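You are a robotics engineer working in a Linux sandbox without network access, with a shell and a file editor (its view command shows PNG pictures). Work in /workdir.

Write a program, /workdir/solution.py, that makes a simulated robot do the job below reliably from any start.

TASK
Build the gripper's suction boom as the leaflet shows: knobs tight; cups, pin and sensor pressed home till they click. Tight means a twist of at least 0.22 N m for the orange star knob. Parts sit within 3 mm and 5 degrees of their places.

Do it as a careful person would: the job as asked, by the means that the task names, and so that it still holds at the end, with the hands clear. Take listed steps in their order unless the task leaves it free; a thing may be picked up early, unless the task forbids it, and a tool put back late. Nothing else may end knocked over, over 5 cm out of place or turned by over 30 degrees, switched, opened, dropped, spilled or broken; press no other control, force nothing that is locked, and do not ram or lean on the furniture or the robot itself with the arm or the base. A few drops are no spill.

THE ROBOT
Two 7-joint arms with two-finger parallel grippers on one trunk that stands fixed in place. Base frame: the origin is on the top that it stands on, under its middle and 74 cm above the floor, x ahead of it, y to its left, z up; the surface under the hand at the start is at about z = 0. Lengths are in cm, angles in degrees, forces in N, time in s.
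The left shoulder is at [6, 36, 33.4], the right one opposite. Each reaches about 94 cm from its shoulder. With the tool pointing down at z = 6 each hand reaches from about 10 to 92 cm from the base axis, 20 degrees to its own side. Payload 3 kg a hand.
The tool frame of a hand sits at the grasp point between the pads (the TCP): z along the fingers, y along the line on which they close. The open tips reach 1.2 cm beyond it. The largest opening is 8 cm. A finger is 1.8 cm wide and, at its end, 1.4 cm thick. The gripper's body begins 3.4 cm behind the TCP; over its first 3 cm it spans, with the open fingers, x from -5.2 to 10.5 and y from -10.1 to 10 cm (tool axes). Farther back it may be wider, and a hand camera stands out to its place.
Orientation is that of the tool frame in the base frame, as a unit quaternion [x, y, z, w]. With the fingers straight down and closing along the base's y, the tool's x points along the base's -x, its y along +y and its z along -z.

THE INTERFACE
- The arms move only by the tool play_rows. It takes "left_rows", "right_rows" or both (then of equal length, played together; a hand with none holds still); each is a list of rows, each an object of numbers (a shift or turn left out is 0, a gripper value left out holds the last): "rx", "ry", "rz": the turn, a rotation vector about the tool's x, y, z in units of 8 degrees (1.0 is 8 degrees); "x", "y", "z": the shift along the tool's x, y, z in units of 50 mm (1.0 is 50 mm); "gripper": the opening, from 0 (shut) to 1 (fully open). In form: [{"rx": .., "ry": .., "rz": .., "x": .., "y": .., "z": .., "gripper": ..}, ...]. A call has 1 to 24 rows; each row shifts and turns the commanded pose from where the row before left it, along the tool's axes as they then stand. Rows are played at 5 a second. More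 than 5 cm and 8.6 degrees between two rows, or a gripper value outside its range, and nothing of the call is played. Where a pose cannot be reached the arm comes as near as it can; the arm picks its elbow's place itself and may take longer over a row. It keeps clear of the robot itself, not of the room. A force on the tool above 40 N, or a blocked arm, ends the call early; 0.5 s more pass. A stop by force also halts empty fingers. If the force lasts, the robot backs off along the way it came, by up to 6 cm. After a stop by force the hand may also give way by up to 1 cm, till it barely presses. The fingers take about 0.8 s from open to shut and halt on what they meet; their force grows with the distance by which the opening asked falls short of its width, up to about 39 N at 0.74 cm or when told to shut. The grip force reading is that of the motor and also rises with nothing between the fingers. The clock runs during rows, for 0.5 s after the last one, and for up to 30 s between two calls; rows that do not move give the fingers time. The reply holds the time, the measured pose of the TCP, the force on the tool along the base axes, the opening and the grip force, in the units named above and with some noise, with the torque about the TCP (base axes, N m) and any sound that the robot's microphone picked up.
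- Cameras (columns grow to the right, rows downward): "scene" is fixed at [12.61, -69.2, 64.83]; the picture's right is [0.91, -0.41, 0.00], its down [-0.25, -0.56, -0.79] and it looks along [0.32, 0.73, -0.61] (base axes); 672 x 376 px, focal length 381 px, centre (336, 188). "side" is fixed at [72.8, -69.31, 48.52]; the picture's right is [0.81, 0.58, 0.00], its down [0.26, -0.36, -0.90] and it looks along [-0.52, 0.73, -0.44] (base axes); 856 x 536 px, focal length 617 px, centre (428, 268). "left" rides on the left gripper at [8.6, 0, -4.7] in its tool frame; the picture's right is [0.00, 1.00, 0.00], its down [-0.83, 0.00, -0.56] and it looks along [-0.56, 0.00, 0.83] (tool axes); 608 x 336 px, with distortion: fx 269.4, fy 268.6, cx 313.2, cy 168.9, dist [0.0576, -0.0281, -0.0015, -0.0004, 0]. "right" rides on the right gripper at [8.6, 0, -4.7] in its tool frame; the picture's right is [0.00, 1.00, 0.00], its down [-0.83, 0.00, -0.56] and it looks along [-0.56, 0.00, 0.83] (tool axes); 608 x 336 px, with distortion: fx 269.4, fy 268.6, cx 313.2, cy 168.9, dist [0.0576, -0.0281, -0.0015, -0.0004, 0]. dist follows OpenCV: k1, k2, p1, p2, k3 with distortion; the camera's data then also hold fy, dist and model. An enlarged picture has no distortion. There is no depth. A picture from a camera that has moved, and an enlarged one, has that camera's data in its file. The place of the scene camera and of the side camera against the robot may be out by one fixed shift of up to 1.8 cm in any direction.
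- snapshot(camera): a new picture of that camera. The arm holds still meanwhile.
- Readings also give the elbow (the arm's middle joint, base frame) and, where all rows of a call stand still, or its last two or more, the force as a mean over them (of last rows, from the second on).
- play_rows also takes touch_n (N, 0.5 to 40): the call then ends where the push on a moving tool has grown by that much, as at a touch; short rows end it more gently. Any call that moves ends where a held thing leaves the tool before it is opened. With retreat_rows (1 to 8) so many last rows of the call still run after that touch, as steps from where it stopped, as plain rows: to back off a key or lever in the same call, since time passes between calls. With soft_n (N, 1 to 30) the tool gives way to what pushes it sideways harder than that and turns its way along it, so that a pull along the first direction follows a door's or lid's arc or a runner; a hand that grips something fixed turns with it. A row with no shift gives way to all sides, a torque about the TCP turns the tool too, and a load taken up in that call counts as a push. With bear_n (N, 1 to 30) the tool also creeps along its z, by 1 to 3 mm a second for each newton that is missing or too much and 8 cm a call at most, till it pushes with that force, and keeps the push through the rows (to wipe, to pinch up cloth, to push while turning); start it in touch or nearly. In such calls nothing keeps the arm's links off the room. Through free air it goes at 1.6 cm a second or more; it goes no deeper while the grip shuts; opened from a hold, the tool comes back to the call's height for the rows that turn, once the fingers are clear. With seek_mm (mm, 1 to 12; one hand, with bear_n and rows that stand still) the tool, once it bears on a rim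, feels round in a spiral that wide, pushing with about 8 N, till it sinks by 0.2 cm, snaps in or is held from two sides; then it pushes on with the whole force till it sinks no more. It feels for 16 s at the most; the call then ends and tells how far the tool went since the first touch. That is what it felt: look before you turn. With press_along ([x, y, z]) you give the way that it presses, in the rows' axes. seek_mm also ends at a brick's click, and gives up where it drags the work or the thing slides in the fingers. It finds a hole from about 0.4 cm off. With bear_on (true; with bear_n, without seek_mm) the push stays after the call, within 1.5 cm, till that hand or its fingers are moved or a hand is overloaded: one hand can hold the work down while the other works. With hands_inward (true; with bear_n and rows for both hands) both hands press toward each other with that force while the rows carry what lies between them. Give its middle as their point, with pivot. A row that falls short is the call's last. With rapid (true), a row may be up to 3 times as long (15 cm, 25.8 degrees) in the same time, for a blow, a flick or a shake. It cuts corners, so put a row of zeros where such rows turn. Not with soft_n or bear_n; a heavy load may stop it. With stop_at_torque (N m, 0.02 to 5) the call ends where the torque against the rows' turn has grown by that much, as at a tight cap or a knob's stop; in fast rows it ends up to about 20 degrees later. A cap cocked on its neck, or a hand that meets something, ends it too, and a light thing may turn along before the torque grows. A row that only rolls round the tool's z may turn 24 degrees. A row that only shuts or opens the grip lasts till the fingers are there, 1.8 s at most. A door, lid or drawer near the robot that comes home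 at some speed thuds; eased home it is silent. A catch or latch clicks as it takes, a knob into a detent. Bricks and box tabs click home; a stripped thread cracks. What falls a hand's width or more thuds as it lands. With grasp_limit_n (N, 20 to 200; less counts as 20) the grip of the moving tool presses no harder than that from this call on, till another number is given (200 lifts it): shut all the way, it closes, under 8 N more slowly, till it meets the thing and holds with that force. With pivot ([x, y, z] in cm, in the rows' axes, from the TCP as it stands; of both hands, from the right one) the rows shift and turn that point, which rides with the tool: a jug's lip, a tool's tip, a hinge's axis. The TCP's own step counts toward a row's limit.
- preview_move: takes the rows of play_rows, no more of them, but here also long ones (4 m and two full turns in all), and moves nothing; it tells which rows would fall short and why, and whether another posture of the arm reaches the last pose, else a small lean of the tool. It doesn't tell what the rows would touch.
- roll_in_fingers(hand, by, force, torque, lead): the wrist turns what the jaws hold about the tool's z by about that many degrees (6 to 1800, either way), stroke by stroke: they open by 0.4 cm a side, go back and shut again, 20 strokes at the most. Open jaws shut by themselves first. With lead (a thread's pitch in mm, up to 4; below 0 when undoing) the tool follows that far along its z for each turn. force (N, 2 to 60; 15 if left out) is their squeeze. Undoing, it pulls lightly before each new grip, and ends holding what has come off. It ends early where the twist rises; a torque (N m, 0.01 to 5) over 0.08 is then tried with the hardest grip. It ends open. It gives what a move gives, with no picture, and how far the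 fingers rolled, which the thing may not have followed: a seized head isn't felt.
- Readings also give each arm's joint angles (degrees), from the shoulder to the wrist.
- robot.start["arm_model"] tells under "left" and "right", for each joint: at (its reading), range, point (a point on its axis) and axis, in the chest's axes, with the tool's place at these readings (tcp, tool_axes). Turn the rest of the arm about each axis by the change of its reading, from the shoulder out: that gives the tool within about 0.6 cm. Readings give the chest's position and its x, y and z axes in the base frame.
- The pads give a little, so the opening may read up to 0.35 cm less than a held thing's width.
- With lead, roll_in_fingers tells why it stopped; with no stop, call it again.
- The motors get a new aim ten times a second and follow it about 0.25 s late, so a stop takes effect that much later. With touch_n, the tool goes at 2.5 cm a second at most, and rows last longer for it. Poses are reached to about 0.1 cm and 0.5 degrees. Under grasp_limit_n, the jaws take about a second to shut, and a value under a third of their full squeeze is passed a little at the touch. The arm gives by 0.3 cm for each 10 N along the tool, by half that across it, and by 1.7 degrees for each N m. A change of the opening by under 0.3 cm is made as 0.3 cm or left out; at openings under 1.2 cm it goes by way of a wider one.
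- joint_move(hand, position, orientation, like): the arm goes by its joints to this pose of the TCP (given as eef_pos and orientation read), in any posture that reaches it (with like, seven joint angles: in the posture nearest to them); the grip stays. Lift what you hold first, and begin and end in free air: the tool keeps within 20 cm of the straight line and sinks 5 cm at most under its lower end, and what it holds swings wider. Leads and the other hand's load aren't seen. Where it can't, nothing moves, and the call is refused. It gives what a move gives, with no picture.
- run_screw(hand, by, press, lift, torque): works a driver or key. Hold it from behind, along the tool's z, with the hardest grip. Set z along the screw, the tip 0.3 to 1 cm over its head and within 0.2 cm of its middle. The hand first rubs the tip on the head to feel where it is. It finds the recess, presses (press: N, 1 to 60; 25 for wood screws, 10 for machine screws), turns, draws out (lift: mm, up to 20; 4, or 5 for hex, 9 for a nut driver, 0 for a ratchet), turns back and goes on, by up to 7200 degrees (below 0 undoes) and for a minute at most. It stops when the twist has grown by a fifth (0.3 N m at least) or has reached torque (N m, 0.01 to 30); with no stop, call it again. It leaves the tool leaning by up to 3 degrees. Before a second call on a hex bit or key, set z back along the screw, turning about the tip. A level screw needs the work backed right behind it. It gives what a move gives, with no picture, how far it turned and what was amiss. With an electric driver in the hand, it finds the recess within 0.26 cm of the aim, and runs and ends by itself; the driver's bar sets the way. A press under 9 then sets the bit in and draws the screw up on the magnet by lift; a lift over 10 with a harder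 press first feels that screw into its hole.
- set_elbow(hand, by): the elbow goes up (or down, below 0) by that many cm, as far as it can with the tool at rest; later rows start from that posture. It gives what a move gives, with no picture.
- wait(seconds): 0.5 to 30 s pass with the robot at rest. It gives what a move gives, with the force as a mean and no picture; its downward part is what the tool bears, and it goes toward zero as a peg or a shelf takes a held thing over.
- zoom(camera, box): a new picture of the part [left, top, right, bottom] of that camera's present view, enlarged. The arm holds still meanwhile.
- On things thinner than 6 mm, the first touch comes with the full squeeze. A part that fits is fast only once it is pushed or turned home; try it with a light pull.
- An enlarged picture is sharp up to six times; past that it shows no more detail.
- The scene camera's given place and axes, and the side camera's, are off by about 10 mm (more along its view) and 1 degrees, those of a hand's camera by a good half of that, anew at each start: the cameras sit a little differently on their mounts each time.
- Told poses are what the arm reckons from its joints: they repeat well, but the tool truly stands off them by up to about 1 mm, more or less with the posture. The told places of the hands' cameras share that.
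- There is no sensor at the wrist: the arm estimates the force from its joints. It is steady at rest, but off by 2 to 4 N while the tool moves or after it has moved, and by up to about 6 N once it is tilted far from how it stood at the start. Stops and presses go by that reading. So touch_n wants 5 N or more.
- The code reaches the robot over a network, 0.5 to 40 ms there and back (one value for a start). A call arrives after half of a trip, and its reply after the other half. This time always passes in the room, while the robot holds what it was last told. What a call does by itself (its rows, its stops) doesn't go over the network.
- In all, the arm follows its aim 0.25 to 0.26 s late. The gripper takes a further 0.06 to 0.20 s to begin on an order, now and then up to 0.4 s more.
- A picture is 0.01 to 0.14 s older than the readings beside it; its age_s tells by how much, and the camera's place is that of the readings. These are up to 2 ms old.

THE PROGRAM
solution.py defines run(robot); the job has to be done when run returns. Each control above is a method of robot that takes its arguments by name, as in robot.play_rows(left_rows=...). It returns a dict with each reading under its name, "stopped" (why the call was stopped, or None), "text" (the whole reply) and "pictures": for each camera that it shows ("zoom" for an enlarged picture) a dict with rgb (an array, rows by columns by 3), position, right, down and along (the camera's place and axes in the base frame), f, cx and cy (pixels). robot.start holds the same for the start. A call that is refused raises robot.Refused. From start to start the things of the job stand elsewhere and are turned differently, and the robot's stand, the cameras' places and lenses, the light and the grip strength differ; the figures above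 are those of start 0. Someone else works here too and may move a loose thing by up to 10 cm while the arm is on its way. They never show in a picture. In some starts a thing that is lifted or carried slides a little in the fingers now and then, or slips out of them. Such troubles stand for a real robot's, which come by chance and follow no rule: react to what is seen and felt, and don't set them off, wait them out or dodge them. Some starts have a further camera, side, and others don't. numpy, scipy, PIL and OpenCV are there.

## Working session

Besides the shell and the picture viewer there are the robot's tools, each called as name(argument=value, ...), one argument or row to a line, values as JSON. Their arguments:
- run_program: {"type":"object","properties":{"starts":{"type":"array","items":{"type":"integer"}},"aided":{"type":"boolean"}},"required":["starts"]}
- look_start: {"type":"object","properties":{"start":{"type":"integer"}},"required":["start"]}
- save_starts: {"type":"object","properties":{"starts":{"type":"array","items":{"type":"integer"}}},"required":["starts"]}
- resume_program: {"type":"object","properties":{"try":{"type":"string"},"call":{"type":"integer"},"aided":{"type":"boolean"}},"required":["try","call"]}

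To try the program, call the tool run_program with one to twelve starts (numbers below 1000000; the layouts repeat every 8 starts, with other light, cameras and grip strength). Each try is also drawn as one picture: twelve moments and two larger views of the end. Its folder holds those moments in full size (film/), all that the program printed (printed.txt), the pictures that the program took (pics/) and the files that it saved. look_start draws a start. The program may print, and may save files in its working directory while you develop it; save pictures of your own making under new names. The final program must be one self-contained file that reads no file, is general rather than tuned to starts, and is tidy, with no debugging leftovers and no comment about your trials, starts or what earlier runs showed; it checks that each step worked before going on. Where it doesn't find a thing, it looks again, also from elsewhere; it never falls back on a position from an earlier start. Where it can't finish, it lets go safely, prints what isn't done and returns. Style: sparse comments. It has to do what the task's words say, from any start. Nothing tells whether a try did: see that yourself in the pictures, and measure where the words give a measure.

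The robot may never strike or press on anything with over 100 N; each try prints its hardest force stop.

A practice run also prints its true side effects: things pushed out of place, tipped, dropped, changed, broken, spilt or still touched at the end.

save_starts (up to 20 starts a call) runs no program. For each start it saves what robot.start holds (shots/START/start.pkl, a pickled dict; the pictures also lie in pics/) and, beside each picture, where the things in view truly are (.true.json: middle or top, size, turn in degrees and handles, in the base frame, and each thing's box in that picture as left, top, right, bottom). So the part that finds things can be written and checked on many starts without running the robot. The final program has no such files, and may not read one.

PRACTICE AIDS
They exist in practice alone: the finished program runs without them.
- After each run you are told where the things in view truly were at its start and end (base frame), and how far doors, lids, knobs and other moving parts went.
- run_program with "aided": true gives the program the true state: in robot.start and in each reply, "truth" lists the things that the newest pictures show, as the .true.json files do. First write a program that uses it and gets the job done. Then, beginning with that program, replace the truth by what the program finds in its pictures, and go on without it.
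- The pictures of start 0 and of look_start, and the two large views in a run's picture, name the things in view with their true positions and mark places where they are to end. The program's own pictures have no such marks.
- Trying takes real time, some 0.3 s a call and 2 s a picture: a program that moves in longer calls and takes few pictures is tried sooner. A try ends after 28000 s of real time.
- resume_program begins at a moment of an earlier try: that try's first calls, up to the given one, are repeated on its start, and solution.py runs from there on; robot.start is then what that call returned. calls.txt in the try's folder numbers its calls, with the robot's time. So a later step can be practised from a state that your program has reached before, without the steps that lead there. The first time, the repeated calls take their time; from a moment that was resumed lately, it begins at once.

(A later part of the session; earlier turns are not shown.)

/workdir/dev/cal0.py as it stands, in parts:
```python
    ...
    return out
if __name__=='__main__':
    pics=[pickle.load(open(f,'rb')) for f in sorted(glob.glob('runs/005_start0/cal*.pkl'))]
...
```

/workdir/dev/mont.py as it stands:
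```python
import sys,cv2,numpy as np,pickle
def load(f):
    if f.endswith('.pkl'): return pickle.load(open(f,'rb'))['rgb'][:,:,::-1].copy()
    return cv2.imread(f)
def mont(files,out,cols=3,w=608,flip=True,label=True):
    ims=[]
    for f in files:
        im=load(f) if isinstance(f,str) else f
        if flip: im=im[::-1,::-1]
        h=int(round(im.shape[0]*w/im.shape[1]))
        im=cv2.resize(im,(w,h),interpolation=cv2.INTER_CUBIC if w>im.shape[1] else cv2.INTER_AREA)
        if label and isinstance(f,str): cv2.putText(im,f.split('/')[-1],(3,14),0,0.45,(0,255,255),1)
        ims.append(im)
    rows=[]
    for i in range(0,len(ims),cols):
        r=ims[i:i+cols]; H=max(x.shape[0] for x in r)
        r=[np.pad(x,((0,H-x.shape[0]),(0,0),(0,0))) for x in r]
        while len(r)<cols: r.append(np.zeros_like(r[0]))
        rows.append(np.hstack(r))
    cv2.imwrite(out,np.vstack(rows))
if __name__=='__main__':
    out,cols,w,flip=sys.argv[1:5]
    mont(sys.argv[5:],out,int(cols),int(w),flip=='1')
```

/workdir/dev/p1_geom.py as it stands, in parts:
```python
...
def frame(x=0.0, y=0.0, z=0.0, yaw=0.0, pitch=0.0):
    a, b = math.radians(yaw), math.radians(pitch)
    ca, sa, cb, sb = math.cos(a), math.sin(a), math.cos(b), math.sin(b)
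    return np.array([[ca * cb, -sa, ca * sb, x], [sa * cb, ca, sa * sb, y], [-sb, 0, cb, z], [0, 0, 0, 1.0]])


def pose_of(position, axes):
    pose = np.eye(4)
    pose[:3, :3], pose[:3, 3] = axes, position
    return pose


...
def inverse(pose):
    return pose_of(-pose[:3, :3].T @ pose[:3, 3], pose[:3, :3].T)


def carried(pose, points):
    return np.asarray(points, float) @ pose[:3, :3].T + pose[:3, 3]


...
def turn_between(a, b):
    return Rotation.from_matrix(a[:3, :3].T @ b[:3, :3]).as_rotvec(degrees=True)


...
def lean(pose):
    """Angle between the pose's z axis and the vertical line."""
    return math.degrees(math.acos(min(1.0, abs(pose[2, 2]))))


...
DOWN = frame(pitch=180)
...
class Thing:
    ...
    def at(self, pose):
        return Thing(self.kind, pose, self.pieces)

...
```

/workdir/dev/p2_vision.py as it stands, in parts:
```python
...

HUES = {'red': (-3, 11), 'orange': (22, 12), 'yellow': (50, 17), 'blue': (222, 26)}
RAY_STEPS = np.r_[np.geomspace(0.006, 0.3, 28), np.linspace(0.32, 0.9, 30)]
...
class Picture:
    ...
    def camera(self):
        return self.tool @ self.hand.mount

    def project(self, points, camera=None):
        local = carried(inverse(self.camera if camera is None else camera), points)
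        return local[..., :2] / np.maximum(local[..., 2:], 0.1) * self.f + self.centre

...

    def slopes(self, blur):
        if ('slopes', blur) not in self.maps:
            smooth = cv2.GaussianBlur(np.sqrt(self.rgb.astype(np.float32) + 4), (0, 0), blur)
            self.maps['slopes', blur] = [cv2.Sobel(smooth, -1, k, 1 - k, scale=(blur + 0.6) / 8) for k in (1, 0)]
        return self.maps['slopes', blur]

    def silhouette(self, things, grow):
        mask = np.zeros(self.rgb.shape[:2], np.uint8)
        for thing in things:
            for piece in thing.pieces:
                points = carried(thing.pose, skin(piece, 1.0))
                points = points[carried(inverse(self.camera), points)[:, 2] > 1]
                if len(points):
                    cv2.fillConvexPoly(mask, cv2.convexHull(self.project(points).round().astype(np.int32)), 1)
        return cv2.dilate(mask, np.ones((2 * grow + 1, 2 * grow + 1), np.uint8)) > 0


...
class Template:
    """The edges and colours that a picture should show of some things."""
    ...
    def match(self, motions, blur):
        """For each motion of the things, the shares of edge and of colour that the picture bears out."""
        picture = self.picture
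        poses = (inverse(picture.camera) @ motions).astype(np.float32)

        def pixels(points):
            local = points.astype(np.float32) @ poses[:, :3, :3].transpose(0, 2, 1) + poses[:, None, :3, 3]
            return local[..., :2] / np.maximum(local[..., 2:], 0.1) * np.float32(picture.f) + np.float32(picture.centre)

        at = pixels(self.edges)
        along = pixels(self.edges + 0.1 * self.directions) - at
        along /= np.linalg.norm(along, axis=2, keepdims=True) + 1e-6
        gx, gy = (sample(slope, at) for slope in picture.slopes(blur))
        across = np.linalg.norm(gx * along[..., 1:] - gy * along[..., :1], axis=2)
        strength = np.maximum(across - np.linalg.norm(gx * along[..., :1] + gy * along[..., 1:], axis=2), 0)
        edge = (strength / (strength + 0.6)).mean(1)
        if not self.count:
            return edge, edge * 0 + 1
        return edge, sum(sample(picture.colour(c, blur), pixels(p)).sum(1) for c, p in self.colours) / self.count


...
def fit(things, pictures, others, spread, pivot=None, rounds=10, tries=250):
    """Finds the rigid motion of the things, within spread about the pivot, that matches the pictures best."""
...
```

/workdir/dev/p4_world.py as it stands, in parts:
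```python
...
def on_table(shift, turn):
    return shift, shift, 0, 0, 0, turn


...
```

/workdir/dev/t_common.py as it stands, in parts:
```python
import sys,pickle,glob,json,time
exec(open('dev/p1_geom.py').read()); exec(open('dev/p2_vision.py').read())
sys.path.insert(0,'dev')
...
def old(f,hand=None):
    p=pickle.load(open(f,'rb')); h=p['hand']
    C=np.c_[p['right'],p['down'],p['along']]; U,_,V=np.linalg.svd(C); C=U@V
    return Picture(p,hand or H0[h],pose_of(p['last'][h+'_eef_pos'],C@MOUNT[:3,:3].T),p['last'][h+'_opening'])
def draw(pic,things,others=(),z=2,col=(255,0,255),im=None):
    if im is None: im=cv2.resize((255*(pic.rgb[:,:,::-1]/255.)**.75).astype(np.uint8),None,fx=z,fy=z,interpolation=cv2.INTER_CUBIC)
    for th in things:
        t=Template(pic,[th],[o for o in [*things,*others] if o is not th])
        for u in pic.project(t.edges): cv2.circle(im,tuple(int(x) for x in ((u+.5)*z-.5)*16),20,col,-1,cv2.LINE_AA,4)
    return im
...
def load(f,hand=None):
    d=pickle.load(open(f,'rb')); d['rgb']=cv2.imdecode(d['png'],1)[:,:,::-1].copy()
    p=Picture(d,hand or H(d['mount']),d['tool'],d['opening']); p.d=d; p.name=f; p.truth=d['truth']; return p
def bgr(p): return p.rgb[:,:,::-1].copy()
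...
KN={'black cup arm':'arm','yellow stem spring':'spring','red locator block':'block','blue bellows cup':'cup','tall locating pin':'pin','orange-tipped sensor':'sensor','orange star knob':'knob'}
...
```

```bash
cd /workdir; grep -v "PIC\|^[0-9]* [0-9]*    [lr] " runs/014_start0/log.txt | cut -c1-200 | head -90; grep -A3 -B6 "HEIGHT arm 0" runs/014_start0/log.txt | cut -c1-200
```

```text
28 24 boom [29.95  2.6   0.   -0.38  0.  ] (0.39401145998395387, 0.7569069183443572, 1216.3200000000002)
28 24 leaflet [53.68 -0.97  0.3   0.3  30.  ] (0.6926685892369436, 0.9740415414714295, 191.36)
50 54 CAL right 74 0.0133724042276966 [0.33 0.22 1.49] [ 0.01 -0.   -0.07] [29.99  2.99  0.   -0.03  0.  ]
72 86 CAL left 67 0.01799626850279145 [-0.37  0.01 -1.27] [0.08 0.17 0.2 ] [30.04  3.    0.    0.04  0.  ]
72 86 rack [ 28.95 -37.     0.    -0.23   0.  ] (0.5582087165803106, 0.950338728204458, 438.36)
72 86 block [ 25.92 -28.26   0.    -0.53   0.  ] 0.85 [  0.69   0.8  276.37] True
72 86 cup [ 42.97 -19.     0.8    0.     0.  ] 0.94 [ 0.7   0.99 91.44] True
72 86 cup [ 42.99 -26.99   0.8    0.     0.  ] 0.93 [ 0.72  0.99 93.06] True
72 86 cup [ 42.97 -34.98   0.8    0.     0.  ] 0.92 [ 0.7   0.99 86.58] True
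72 86 knob [45.74 20.87  0.   -7.77  0.  ] 0.96 [ 0.74  0.96 50.4 ] True
72 86 knob [38.94 16.39  0.   30.38  0.  ] 0.92 [ 0.75  0.95 49.95] True
72 86 knob [38.14 -1.1   0.   -9.18  0.  ] 0.91 [ 0.78  0.97 48.75] True
72 86 knob [47.    9.37  0.    7.92  0.  ] 0.91 [ 0.75  0.95 49.8 ] True
72 86 spring [41.35 29.74  0.    0.    0.  ] 0.68 [ 0.75  0.65 66.45] True
72 86 spring [44.63 39.71  0.    0.    0.  ] 0.64 [ 0.74  0.67 66.45] True
72 86 spring [40.65 36.28  0.    0.    0.  ] 0.59 [ 0.75  0.6  66.45] True
72 86 arm [27.65 38.2   0.    2.52  0.  ] 0.85 [  0.56   0.78 250.38] True
72 86 arm [38.44 49.31  0.   31.02  0.  ] 0.82 [  0.57   0.64 251.16] True
72 86 arm [27.3  30.41  0.    1.89  0.  ] 0.79 [  0.52   0.74 233.74] True
72 86 arm [ 42.94 -26.64   0.   -90.45   0.  ] 0.42 [  0.33   0.55 196.3 ] True
72 86 arm [ 42.9  -22.92   0.    89.12   0.  ] 0.41 [  0.33   0.54 196.82] True
72 86 arm [ 42.9  -22.92   0.    89.08   0.  ] 0.4 [  0.33   0.54 197.34] True
77 117 EXAMINE knob [38.94 16.39  0.   30.38  0.  ] -> [38.95 16.37  0.   30.37  0.  ] [ 0.78  1.   10.95]
77 117     truth err [ 0.05 -0.03  0.  ] yaw 0.4 tilt 0 vs 0.0
78 117 PLAN knob left stage 3.97 Grasp(u=0, z=2.3, width=2.97, spin=300, tilt=-24, final=False) [0. 0. 1.] [50.03 29.02  0.    0.04  0.  ]
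81 124 LAST [-0.03  0.02] [ 0.73  1.   15.45]
81 124     truth err [ 0.02 -0.02  0.  ] yaw 0.2 tilt 0 vs 0.0
90 135 HOLD knob [ 0.02  0.03 -0.1 ] [-0.03 -0.31 -0.06] [ 0.67  1.   14.55]
90 135     truth err [ 0.02 -0.03  0.01] yaw 0.1 tilt 0 vs 0.1
90 135     truth err [ 0.06 -0.04 -0.09] yaw 0.0 tilt 0 vs 0.4
102 161 EXAMINE knob [38.14 -1.1   0.   -9.18  0.  ] -> [38.1  -1.1   0.   -9.54  0.  ] [ 0.8   1.   10.95]
102 161     truth err [-0.  0.  0.] yaw 0.5 tilt 0 vs 0.0
103 161 PLAN knob right stage 2.31 Grasp(u=0, z=2.3, width=2.97, spin=180, tilt=12, final=False) [0. 0. 1.] [ 42.05  -0.99   0.   -29.96   0.  ]
106 168 LAST [ 0.06 -0.01] [ 0.66  1.   17.85]
106 168     truth err [ 0.06 -0.01  0.  ] yaw 0.4 tilt 0 vs 0.0
115 179 HOLD knob [ 0.08 -0.01 -0.02] [ 0.01 -2.94 -0.05] [ 0.58  0.92 14.25]
115 179     truth err [ 0.   -0.02 -0.01] yaw 0.0 tilt 0 vs 0.0
115 179     truth err [-0.11  0.06 -0.03] yaw -0.0 tilt 0 vs 2.9
126 199 BOOM [30.04  3.    0.    0.04  0.  ] [-0.01  0.02  0.  ] [  0.62   0.92 121.52]
130 204 EXAMINE arm [38.44 49.31  0.   31.02  0.  ] -> [38.4  49.27  0.   30.71  0.  ] [ 0.58  0.99 57.2 ]
130 204     truth err [ 0.08  0.05 -0.05] yaw 0.7 tilt 0 vs 0.0
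131 204 PLAN arm left mount 0.54 Grasp(u=5, z=5.0, width=1.2, spin=0, tilt=0, final=True) [0. 0. 1.] [30.03 19.52  5.2   0.04  0.  ]
134 207 LAST [0.02 0.  ] [ 0.56  0.92 65.52]
134 207     truth err [ 0.1   0.05 -0.05] yaw 0.6 tilt 0 vs 0.0
144 221 HOLD arm [-0.23  0.01  0.29] [-0.07 -9.75  0.23] [ 0.59  0.98 52.52]
144 221     truth err [ 0.08 -0.02  0.05] yaw 0.2 tilt 0 vs 0.2
144 221     truth err [ 0.11 -0.03 -0.09] yaw 0.4 tilt 0 vs 9.8
146 226 HEIGHT arm 0 1.67
149 230 HEIGHT arm 1 1.72
152 234 HEIGHT arm 2 1.67
155 237 HOLD arm [-0.04 -0.    0.04] [ 0.27 -0.56 -0.31] [ 0.56  0.99 52.  ]
155 237     truth err [ 0.03  0.02 -0.18] yaw 0.4 tilt 10 vs 0.2
155 237     truth err [ 0.    0.04 -0.16] yaw 0.0 tilt 10 vs 0.7
157 242 HEIGHT arm 3 1.72
160 246 HEIGHT arm 4 1.7
163 250 HEIGHT arm 5 1.69
166 253 HOLD arm [-0.04 -0.01  0.05] [-0.03 -0.46 -0.11] [ 0.58  0.98 52.  ]
166 253     truth err [ 0.04 -0.04 -0.17] yaw -0.1 tilt 10 vs 0.2
166 253     truth err [ 0.02 -0.04 -0.14] yaw -0.2 tilt 10 vs 0.6
168 257 HEIGHT arm 6 1.74
171 262 HEIGHT arm 7 1.74
174 266 HEIGHT arm 8 1.66
175 267 TROUBLE the arm does not go onto its seat
175 267 Traceback (most recent call last):
  File "solution.py", line 1446, in run
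    job.build()
    ~~~~~~~~~^^
  File "solution.py", line 1375, in build
    arms = [self.install(saddles[k]) for k in (0, 2, 3)]
            ~~~~~~~~~~~~^^^^^^^^^^^^
  File "solution.py", line 1345, in install
    self.mount(self.take(plan, lambda: self.mounting_plans(part, seat, [hand], self.world.things(part)), True))
    ~~~~~~~~~~^^^^^^^^^^^^^^^^^^^^^^^^^^^^^^^^^^^^^^^^^^^^^^^^^^^^^^^^^^^^^^^^^^^^^^^^^^^^^^^^^^^^^^^^^^^^^^^^^
  File "solution.py", line 1329, in mount
    self.insert(plan)
    ~~~~~~~~~~~^^^^^^
  File "solution.py", line 1293, in insert
    raise Trouble(f'the {kind} does not go onto its seat')
<run_path>.Trouble: the arm does not go onto its seat

144 221 PIC p0144 left f 270
144 221 HOLD arm [-0.23  0.01  0.29] [-0.07 -9.75  0.23] [ 0.59  0.98 52.52]
144 221     truth err [ 0.08 -0.02  0.05] yaw 0.2 tilt 0 vs 0.2
144 221     truth err [ 0.11 -0.03 -0.09] yaw 0.4 tilt 0 vs 9.8
145 223    l 5  [35.22, 19.54, 12.4] yaw -0 lean 10 F [0.2, -0.3, -1.9] Tz 0.03 op 1.19 39.2  
146 226    l 24 {'touch_n': 6.0} [35.22, 19.5, 11.5] yaw -0 lean 10 F [0.5, -0.3, -0.6] Tz 0.02 op 1.19 39.2 stopped in row 11 (left hand): TOUCH 
146 226 HEIGHT arm 0 1.67
147 227    l 2  [35.19, 19.51, 12.42] yaw -0 lean 10 F [0.5, 0.4, -3.3] Tz -0.04 op 1.19 39.1  
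148 228    l 2  [35.12, 19.54, 12.48] yaw -0 lean 10 F [0.6, 0.3, -3.2] Tz -0.07 op 1.19 39.0  
149 230    l 24 {'touch_n': 6.0} [35.08, 19.55, 11.54] yaw -0 lean 10 F [0.2, 0.8, 0.2] Tz 0.04 op 1.19 39.1 stopped in row 10 (left hand): TOUCH 
```

```bash
cd /workdir; cat > dev/t3.py <<'E'
exec(open('dev/t_common.py').read())
p=load('runs/014_start0/p0144.pkl'); k,T=p.d['load']; th=Thing(k,T)
pivot=p.tool@DOWN
r=fit([th],[p],[],(0.2, 0.04, 0.25, 0.5, 3, 3),pivot,14,350); print(r[1:])
a=th.at(r.motion@T)
for t in(th,a): print(Template(p,[t],[]).match(np.eye(4)[None],1))
ims=[draw(p,[t],z=3)[:, 600:1250] for t in(th,a)]+[draw(p,[],z=3)[:,600:1250]]
cv2.imwrite('tmp/a.png',np.hstack(ims)[:,:])
E
python dev/t3.py
```

```text
(0.5909073352813721, 0.9828411340713501, 52.52)
(array([0.486], dtype=float32), array([0.822], dtype=float32))
(array([0.591], dtype=float32), array([0.983], dtype=float32))
```

View /workdir/tmp/a.png

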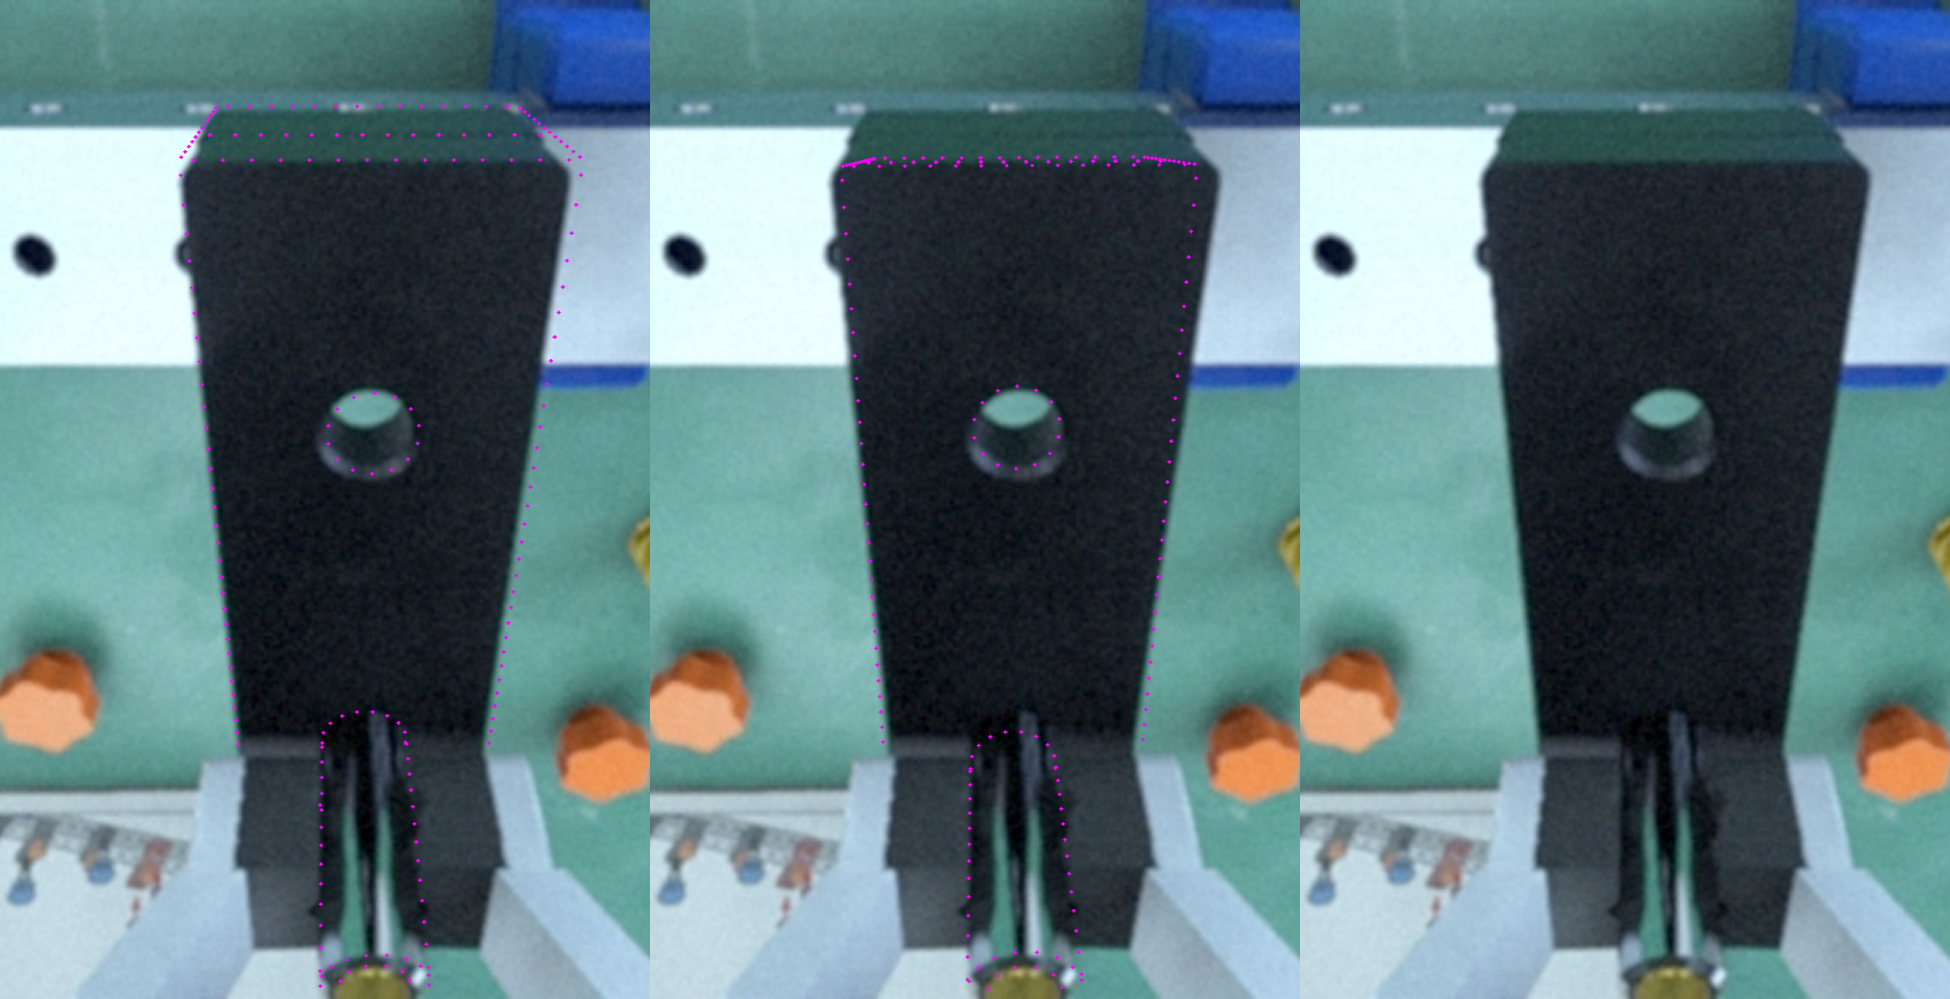

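```bash
cd /workdir; python - <<'E'
s=open('dev/p2_vision.py').read()
a=s.index("    def slopes(self"); b=s.index("    def silhouette")
s=s[:a]+'''    def slopes(self, blur):
        """Colour gradients, scaled so that every clear edge peaks at about 1."""
        if ('slopes', blur) not in self.maps:
            smooth = cv2.GaussianBlur(np.sqrt(self.rgb.astype(np.float32) + 4), (0, 0), blur)
            gx, gy = (cv2.Sobel(smooth, -1, k, 1 - k, scale=(blur + 0.6) / 8) for k in (1, 0))
            peak = cv2.dilate(np.sqrt((gx ** 2 + gy ** 2).sum(2)), np.ones((2 * blur + 7, 2 * blur + 7)))
            gain = 1 / np.sqrt(cv2.blur(peak, (3, 3)) ** 2 + 0.5 ** 2)[..., None]
            self.maps['slopes', blur] = gx * gain, gy * gain
        return self.maps['slopes', blur]

'''+s[b:]
s=s.replace("edge = (strength / (strength + 0.6)).mean(1)","edge = (strength ** 1.5).mean(1)")
s=s.replace("'yellow': (50, 17)","'yellow': (56, 22)")
open('dev/p2_vision.py','w').write(s)
E
python dev/t1.py; cat > dev/t4.py <<'E'
exec(open('dev/t_common.py').read())
import re
MID = {'arm': (2.3, 0, 3.65), 'block': (0, 0, 1.5), 'knob': (0, 0, 1.2), 'spring': (0, 0, 1.65), 'cup': (0, 0, 2.05), 'pin': (0, 0, 5.05), 'sensor': (0, 0, 4.05)}
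for f in sorted(sum([glob.glob(f'runs/{r}/p0*.pkl') for r in sys.argv[1:]],[])):
    p=load(f)
    if p.d['load'] is None: continue
    k,T=p.d['load']; th=Thing(k,T); pivot=pose_of(p.tool[:3,3],p.tool[:3,:3])@DOWN
    r=fit([th],[p],[],(0.2, 0.04, 0.25, 0.5, 3, 3*(k=='arm')),pivot,14,350); ch=inverse(pivot)@r.motion@pivot
    m=carried(r.motion@T,MID[k]); t=min((t for t in p.truth if KN.get(t['name'])==k),key=lambda t:np.linalg.norm(m-t['centre']))
    print(f[5:],k,ch[:3,3],turn_between(np.eye(4),ch),np.round(r[1:3],2),'0:%.2f'%Template(p,[th],[]).match(np.eye(4)[None],1)[0][0],'err',m-t['centre'],t['tilt'],round(lean(r.motion@T),1))
E
python dev/t4.py 014_start0
```

```text
arm_top [0.109 0.084 0.    0.634] [ 0.37  1.   47.06] 0.26
arm_side [-0.025  0.044  0.     1.141] [ 0.31  0.44 83.46] 0.26
blk_top [0.01  0.031 0.    0.366] [ 0.44  0.85 91.06] 0.23
knob_top [ 0.017 -0.019  0.    30.424] [ 0.78  1.   10.95] 0.12
knob_side [ 0.006 -0.023  0.    30.174] [ 0.45  1.   21.6 ] 0.15
spr_top [0.046 0.042 0.    0.   ] [ 0.82  1.   11.7 ] 0.12
spr_side [0.015 0.031 0.    0.   ] [ 0.31  0.79 22.2 ] 0.17
cup_side [0.003 0.086 0.    0.   ] [ 0.29  0.92 71.64] 0.29
cup_top [-0.009  0.019  0.     0.   ] [ 0.75  1.   17.64] 0.15
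rack_top [0.019 0.012 0.    0.   ] [ 0.29  0.93 40.94] 0.17
rack_side [ 0.01  -0.011  0.     0.   ] [ 0.23  1.   45.24] 0.11
endL_side [ 0.009 -0.03   0.    -0.066] [  0.43   0.82 124.32] 0.19
014_start0/p0090.pkl knob [ 0.028  0.042 -0.089] [ 0.087 -0.416 -0.   ] [0.59 1.  ] 0:0.24 err [ 0.061 -0.043 -0.09 ] 0 0.4
014_start0/p0115.pkl knob [ 0.042 -0.014 -0.043] [ 0.079 -3.13  -0.   ] [0.45 0.92] 0:0.29 err [-0.127  0.069 -0.03 ] 0 3.1
014_start0/p0144.pkl arm [ 0.25  -0.017 -0.124] [-0.28  -0.789  0.103] [0.41 0.94] 0:0.27 err [ 0.312 -0.016 -0.112] 0 0.8
014_start0/p0155.pkl arm [-0.169  0.012  0.08 ] [ 0.371 -1.619 -0.119] [0.4  0.98] 0:0.23 err [-0.027  0.049 -0.131] 10 1.7
014_start0/p0166.pkl arm [-0.062  0.022  0.059] [-0.027 -1.13  -0.051] [0.42 0.98] 0:0.36 err [-0.001 -0.041 -0.142] 10 1.2
```

```bash
cd /workdir; cat > dev/m2.py <<'E'
exec(open('dev/t_common.py').read())
def rect(p,T,z,ur,vr,s=90,plane='uv',off=0):
    u=ur[0]+(np.arange(int((ur[1]-ur[0])*s))+.5)/s; v=vr[1]-(np.arange(int((vr[1]-vr[0])*s))+.5)/s
    uu,vv=np.meshgrid(u,v); P=np.stack([uu,vv,uu*0+z] if plane=='uv' else [uu,uu*0+z,vv],-1)
    im=cv2.remap(bgr(p),p.project(carried(T,P)).astype(np.float32),None,cv2.INTER_CUBIC)
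    im=(255*(im/255.)**0.55).astype(np.uint8); ov=im.copy()
    for a in np.arange(np.ceil(ur[0]*2)/2,ur[1],.5):
        x=int((a-ur[0])*s); cv2.line(ov,(x,0),(x,2000),(255,0,255),1); 
        if a%1==0: cv2.putText(im,'%g'%a,(x+2,12),0,.45,(0,255,255),1)
    for a in np.arange(np.ceil(vr[0]*2)/2,vr[1],.5):
        y=int((vr[1]-a)*s); cv2.line(ov,(0,y),(3000,y),(255,0,255),1)
        if a%1==0: cv2.putText(im,'%g'%a,(2,y-2),0,.45,(0,255,255),1)
    return cv2.addWeighted(im,.75,ov,.25,0)
def fitted(p,k,q,a=3):
    th=Thing(k,frame(*q)); return fit([th],[p],[],on_table(.2,a)).motion@th.pose
if __name__=='__main__':
    p=load('runs/014_start0/p0130.pkl'); A=fitted(p,'arm',(38.4,49.27,0,30.7))
    b=old('runs/006_start0/blk_top.pkl'); B=fitted(b,'block',(26,-28.3,0,-1))
    s=old('runs/006_start0/arm_side.pkl'); S=fitted(s,'arm',(38.4,49.27,0,30.7)); sg=np.sign(carried(inverse(S),s.camera[:3,3])[1])
    ims=[rect(p,A,3,(-6.7,7.7),(-2.1,2.1),100),rect(b,B,3,(-6.7,7.7),(-2.1,2.1),100),rect(s,S,1.8*sg,(-6.7,7.7),(-.3,3.4),100,'uz')]
    cv2.imwrite('tmp/a.png',np.vstack(ims))
E
python dev/m2.py
```

```text
(no output)
```

View /workdir/tmp/a.png

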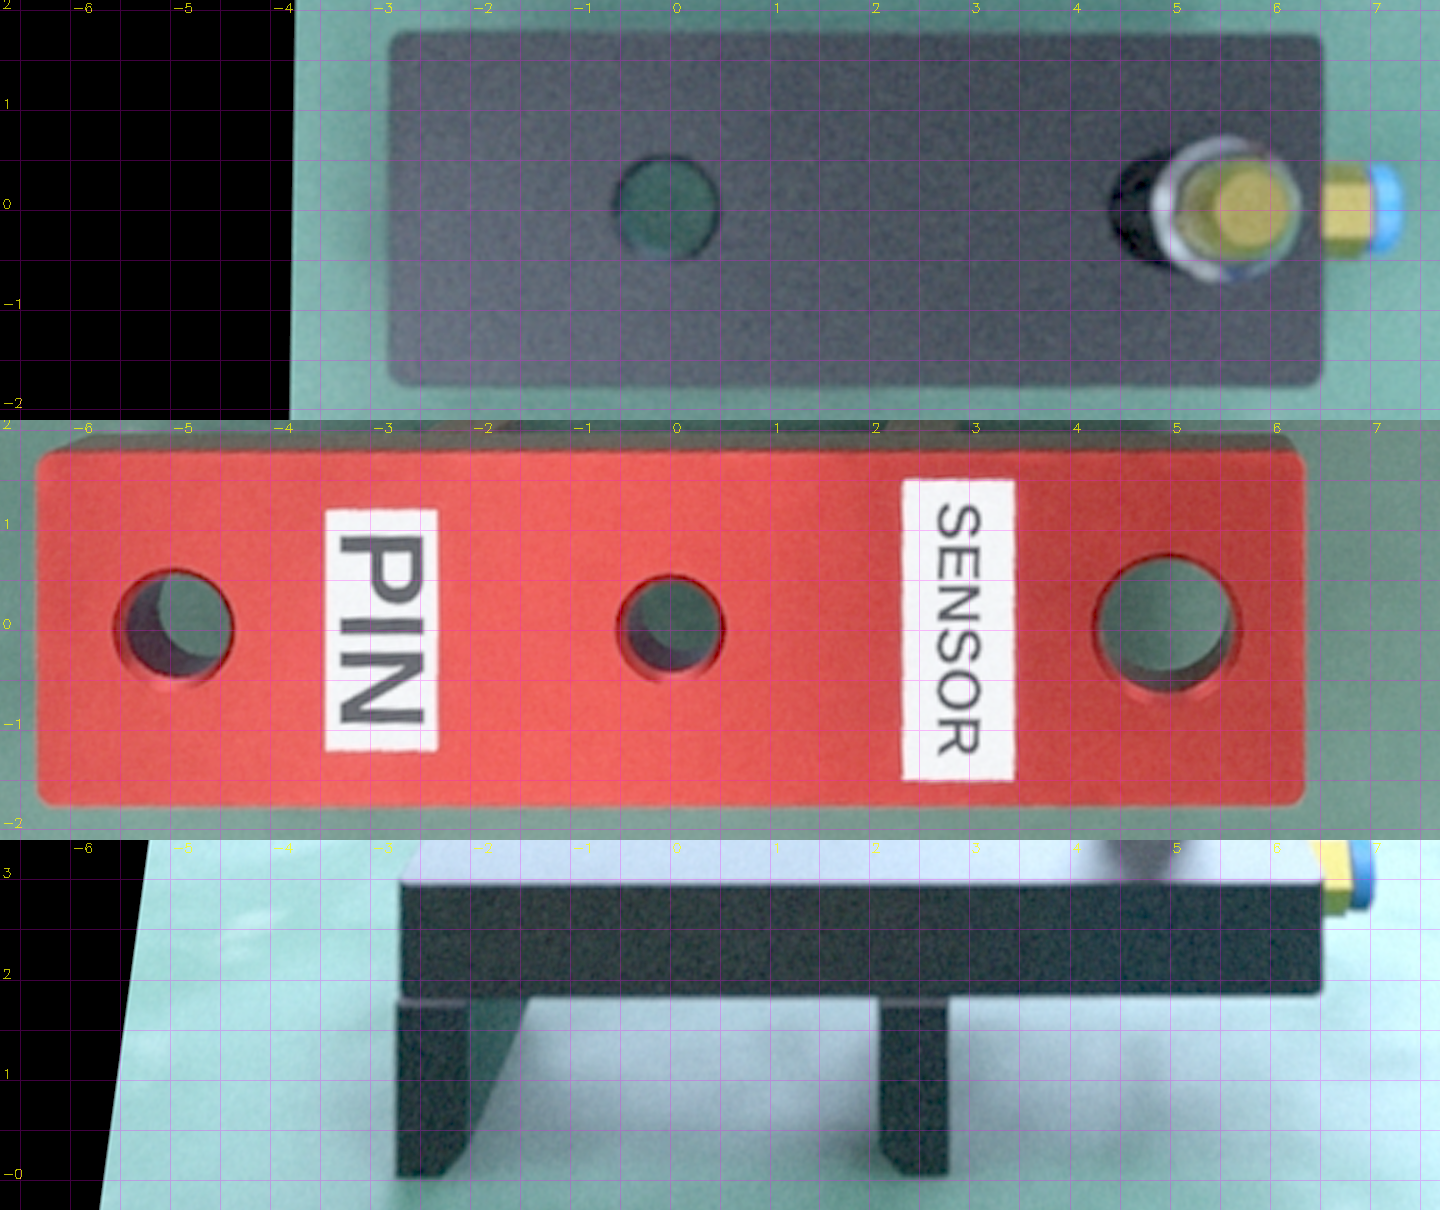

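```bash
cd /workdir; ls; ls dev runs; wc -l dev/p*.py dev/dbg.py; cat dev/p1_geom.py
```

```text
__pycache__
dev
pics
runs
shots
solution.py
start0
tmp
dev:
base.py
build.sh
cal0.py
cal1.py
dbg.py
m1.py
m2.py
mont.py
p1_geom.py
p2_vision.py
p3_motion.py
p4_world.py
p5_plan.py
p6_job.py
rect.py
t1.py
t2.py
t3.py
t4.py
t_common.py
x1.py

runs:
002_start0
003_start0
004_start0
004_start1
004_start2
004_start3
004_start4
004_start5
004_start6
004_start7
005_start0
006_start0
007_start0
008_start0
009_start0
010_start0
011_start0
012_start0
013_start1
013_start2
013_start3
013_start4
013_start5
013_start6
013_start7
013_start8
014_start0
  218 dev/p1_geom.py
  265 dev/p2_vision.py
  164 dev/p3_motion.py
  158 dev/p4_world.py
  155 dev/p5_plan.py
  431 dev/p6_job.py
   62 dev/dbg.py
 1453 total
"""Builds the suction boom: arms and block on the studs, then knobs, springs, cups, sensor and pin.

Lengths are in cm and angles in degrees. Poses are 4 x 4 matrices in the base frame.
"""
import math
from collections import namedtuple
from functools import lru_cache

import cv2
import numpy as np
from scipy.optimize import least_squares
from scipy.spatial.transform import Rotation


class Trouble(Exception):
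    """A step did not work out."""


# ---------------------------------------------------------------- poses

def frame(x=0.0, y=0.0, z=0.0, yaw=0.0, pitch=0.0):
    a, b = math.radians(yaw), math.radians(pitch)
    ca, sa, cb, sb = math.cos(a), math.sin(a), math.cos(b), math.sin(b)
    return np.array([[ca * cb, -sa, ca * sb, x], [sa * cb, ca, sa * sb, y], [-sb, 0, cb, z], [0, 0, 0, 1.0]])


def pose_of(position, axes):
    pose = np.eye(4)
    pose[:3, :3], pose[:3, 3] = axes, position
    return pose


def twist(delta):
    """The pose of a shift and a rotation vector."""
    return pose_of(delta[:3], Rotation.from_rotvec(delta[3:], degrees=True).as_matrix())


def inverse(pose):
    return pose_of(-pose[:3, :3].T @ pose[:3, 3], pose[:3, :3].T)


def carried(pose, points):
    return np.asarray(points, float) @ pose[:3, :3].T + pose[:3, 3]


def shifted(pose, x=0.0, y=0.0, z=0.0):
    return frame(x, y, z) @ pose


def turn_between(a, b):
    return Rotation.from_matrix(a[:3, :3].T @ b[:3, :3]).as_rotvec(degrees=True)


def gap(a, b):
    return float(np.linalg.norm(a[:3, 3] - b[:3, 3]))


def lean(pose):
    """Angle between the pose's z axis and the vertical line."""
    return math.degrees(math.acos(min(1.0, abs(pose[2, 2]))))


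def wrap(angle):
    return (angle + 180) % 360 - 180


DOWN = frame(pitch=180)


# ---------------------------------------------------------------- shapes

# An upright prism with half sides hu and hv, grown by a radius that runs from r0 to r1.
Piece = namedtuple('Piece', 'u v z0 z1 hu hv r0 r1 lobes colour')


def box(u0, u1, v0, v1, z0, z1, colour=None):
    return Piece((u0 + u1) / 2, (v0 + v1) / 2, z0, z1, (u1 - u0) / 2, (v1 - v0) / 2, 0, 0, 0, colour)


def rod(r0, r1, z0, z1, colour=None, u=0, v=0, lobes=0):
    return Piece(u, v, z0, z1, 0, 0, r0, r1, lobes, colour)


def hole(radius, z, u=0, v=0):
    return rod(radius, radius, z, z, None, u, v)


def saddle(u0, u1, colour):
    return (box(u0, u1, -1.8, 1.8, 1.8, 3.0, colour), box(-2.8, -2.1, -1.8, 1.8, 0, 1.8, colour),
            box(2.1, 2.8, -1.8, 1.8, 0, 1.8, colour), hole(0.5, 3.0))


PITCH = 2.75
HOLES = [k * PITCH for k in range(-8, 9) if k % 4 != 2]
STUDS = [6 * PITCH, 2 * PITCH, -2 * PITCH, -6 * PITCH]
SHAPES = {
    'boom': (box(-2, 2, -23.5, 23.5, 3, 7, 'grey'), box(-2, 2, 23.5, 24.3, 3, 7, 'orange'),
             box(-3.4, 3.4, -24.5, -23.5, 1.6, 8.4, 'black'),
             *(box(-3, 3, v - 1.6, v + 1.6, 0, 5.3, 'blue') for v in (-21, 21)),
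             *(box(-5, 5, v - 1.3, v + 1.3, 0, 0.8, 'blue') for v in (-21, 21)),
             *(rod(0.4, 0.4, 7, 9, v=v) for v in STUDS), *(hole(0.35, 7, v=v) for v in HOLES)),
    'leaflet': (box(0, 0.4, -21, 21, 0, 30, 'grey'),),
    'rack': (box(-5, 5, -1.6, 1.6, 0, 1.6, 'grey'), box(-1.1, 1.1, -3.8, 3.8, 0, 0.4, 'grey')),
    'strip': (box(-1.5, 1.5, -5, 5, 0, 0.8),),
    'arm': (*saddle(-2.8, 6.5, 'black'), rod(0.6, 0.6, 3, 6.3, u=5), rod(0.38, 0.36, 6.3, 7.3, 'yellow', u=5),
            box(6.5, 7.4, -0.4, 0.4, 2.0, 2.8)),
    'block': (*saddle(-6.4, 6.4, 'red'), hole(0.6, 3.0, u=-5), hole(0.75, 3.0, u=5),
              box(-3.45, -2.35, -1.15, 1.15, 3.0, 3.0, 'grey'), box(2.35, 3.45, -1.4, 1.4, 3.0, 3.0, 'grey')),
    'knob': (rod(0.9, 0.9, 0, 1.2, 'orange'), rod(1.56, 1.56, 1.2, 2.4, 'orange', lobes=0.14)),
    'spring': (rod(1.0, 1.0, 0, 3.3, 'yellow'), hole(0.65, 3.3)),
    'cup': (rod(1.1, 1.1, 0, 1.5), rod(1.1, 2.1, 1.5, 2.25, 'blue'), rod(2.1, 1.4, 2.25, 2.9, 'blue'),
            rod(1.4, 2.5, 2.9, 4.1, 'blue')),
    'pin': (rod(0.5, 0.5, 0, 1.1), rod(1.0, 1.0, 1.1, 1.7), rod(0.7, 0.7, 1.7, 8.9), rod(0.7, 0.3, 8.9, 10.1)),
    'sensor': (rod(0.65, 0.65, 0, 1.1), rod(1.08, 1.08, 1.1, 1.7), rod(0.9, 0.9, 1.7, 7.0, 'grey'),
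               rod(0.85, 0.85, 7.0, 8.1, 'orange')),
    'base': (rod(10, 9, 0, 6), rod(8, 7, 6, 40)),
    'pole': (rod(6, 6, 0, 70),),
}


@lru_cache(None)
def fingers(opening):
    h = opening / 2
    half = (box(-0.9, 0.9, h, h + 1.4, -1.0, 1.2), box(-1.0, 1.0, h + 0.8, h + 2.1, -1.9, -1.0),
            box(-1.05, 1.05, h + 1.0, h + 2.6, -3.4, -1.9))
    return half + tuple(piece._replace(v=-piece.v) for piece in half)


BODY = (box(-1.6, 1.6, -10.2, 10.2, -5, -3.4), box(-2.1, 2.1, -10.4, 10.4, -7.5, -5),
        box(-3.2, 3.2, -10.4, 10.4, -10.5, -7.5), box(-5.9, -3.6, -1.6, 1.6, -9, -4.5),
        box(7.3, 11.2, -2.2, 2.2, -8.6, -4.3), box(2, 7.3, -1, 1, -10, -6.5), rod(5.5, 5.5, -26, -10.5))


def radius_at(piece, z, u, v):
    share = np.clip((z - piece.z0) / max(piece.z1 - piece.z0, 1e-6), 0, 1)
    radius = piece.r0 + (piece.r1 - piece.r0) * share
    return radius + piece.lobes * np.cos(6 * np.arctan2(v, u)) if piece.lobes else radius


def outside(a, b):
    return np.hypot(np.maximum(a, 0), np.maximum(b, 0)) + np.minimum(np.maximum(a, b), 0)


def piece_distance(piece, points):
    u, v, z = points[..., 0] - piece.u, points[..., 1] - piece.v, points[..., 2]
    flat = outside(np.abs(u) - piece.hu, np.abs(v) - piece.hv) - radius_at(piece, z, u, v)
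    return outside(flat, np.maximum(piece.z0 - z, z - piece.z1))


def rim(piece, z, spacing):
    """Points round the piece at height z, and the outline's direction at each."""
    if piece.hu:
        corners = np.array([[1, 1], [-1, 1], [-1, -1], [1, -1], [1, 1]]) * (piece.hu, piece.hv)
        flat, along = [], []
        for a, b in zip(corners, corners[1:]):
            count = math.ceil(np.linalg.norm(b - a) / spacing)
            flat.append(a + np.outer(np.arange(count) + 0.5, b - a) / count)
            along.append(np.tile(b - a, (count, 1)))
        flat, along = np.vstack(flat), np.vstack(along)
    else:
        angles = np.linspace(0, 2 * np.pi, max(8, math.ceil(7 * max(piece.r0, piece.r1) / spacing)), endpoint=False)
        flat = np.c_[np.cos(angles), np.sin(angles)]
        flat = flat * np.reshape(radius_at(piece, z, *flat.T), (-1, 1))
        along = np.roll(flat, -1, 0) - np.roll(flat, 1, 0)
    level = np.zeros(len(flat))
    return np.c_[flat + (piece.u, piece.v), level + z], np.c_[along, level]


@lru_cache(None)
def skin(piece, spacing):
    """Points all over the piece's surface."""
    reach = max(piece.r0, piece.r1)
    us, vs, zs = (np.linspace(-half, half, math.ceil(2 * half / spacing) + 1)
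                  for half in (piece.hu + reach, piece.hv + reach, (piece.z1 - piece.z0) / 2))
    face = np.stack(np.meshgrid(us + piece.u, vs + piece.v, (piece.z0, piece.z1)), -1).reshape(-1, 3)
    walls = [rim(piece, z + (piece.z0 + piece.z1) / 2, spacing)[0] for z in zs]
    return np.vstack([face[piece_distance(piece, face) < 1e-6], *walls])


class Thing:
    def __init__(self, kind, pose, pieces=None):
        self.kind, self.pose = kind, pose
        self.pieces = pieces or SHAPES[kind]

    def at(self, pose):
        return Thing(self.kind, pose, self.pieces)

    def points(self, spacing=0.6):
        return carried(self.pose, np.vstack([skin(piece, spacing) for piece in self.pieces]))

    def middle(self):
        return self.points().mean(0)


def distance(things, points, cap=3.0):
    """Signed distance from each point to the nearest of the things, up to cap."""
    flat = points.reshape(-1, 3)
    result = np.full(len(flat), cap)
    for thing in things:
        solid = [piece for piece in thing.pieces if piece.z1 > piece.z0]
        low, high = bounds(thing.pieces)
        local = carried(inverse(thing.pose), flat)
        near = np.flatnonzero(((local > low - cap) & (local < high + cap)).all(1))
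        if len(near):
            local = local[near]
            result[near] = np.min([result[near]] + [piece_distance(piece, local) for piece in solid], 0)
    return result.reshape(points.shape[:-1])


@lru_cache(None)
def bounds(pieces):
    points = np.vstack([skin(piece, 1.0) for piece in pieces])
    return points.min(0) - 0.1, points.max(0) + 0.1


def extent(things):
    return max(np.ptp(bounds(thing.pieces), axis=0).max() for thing in things)
```

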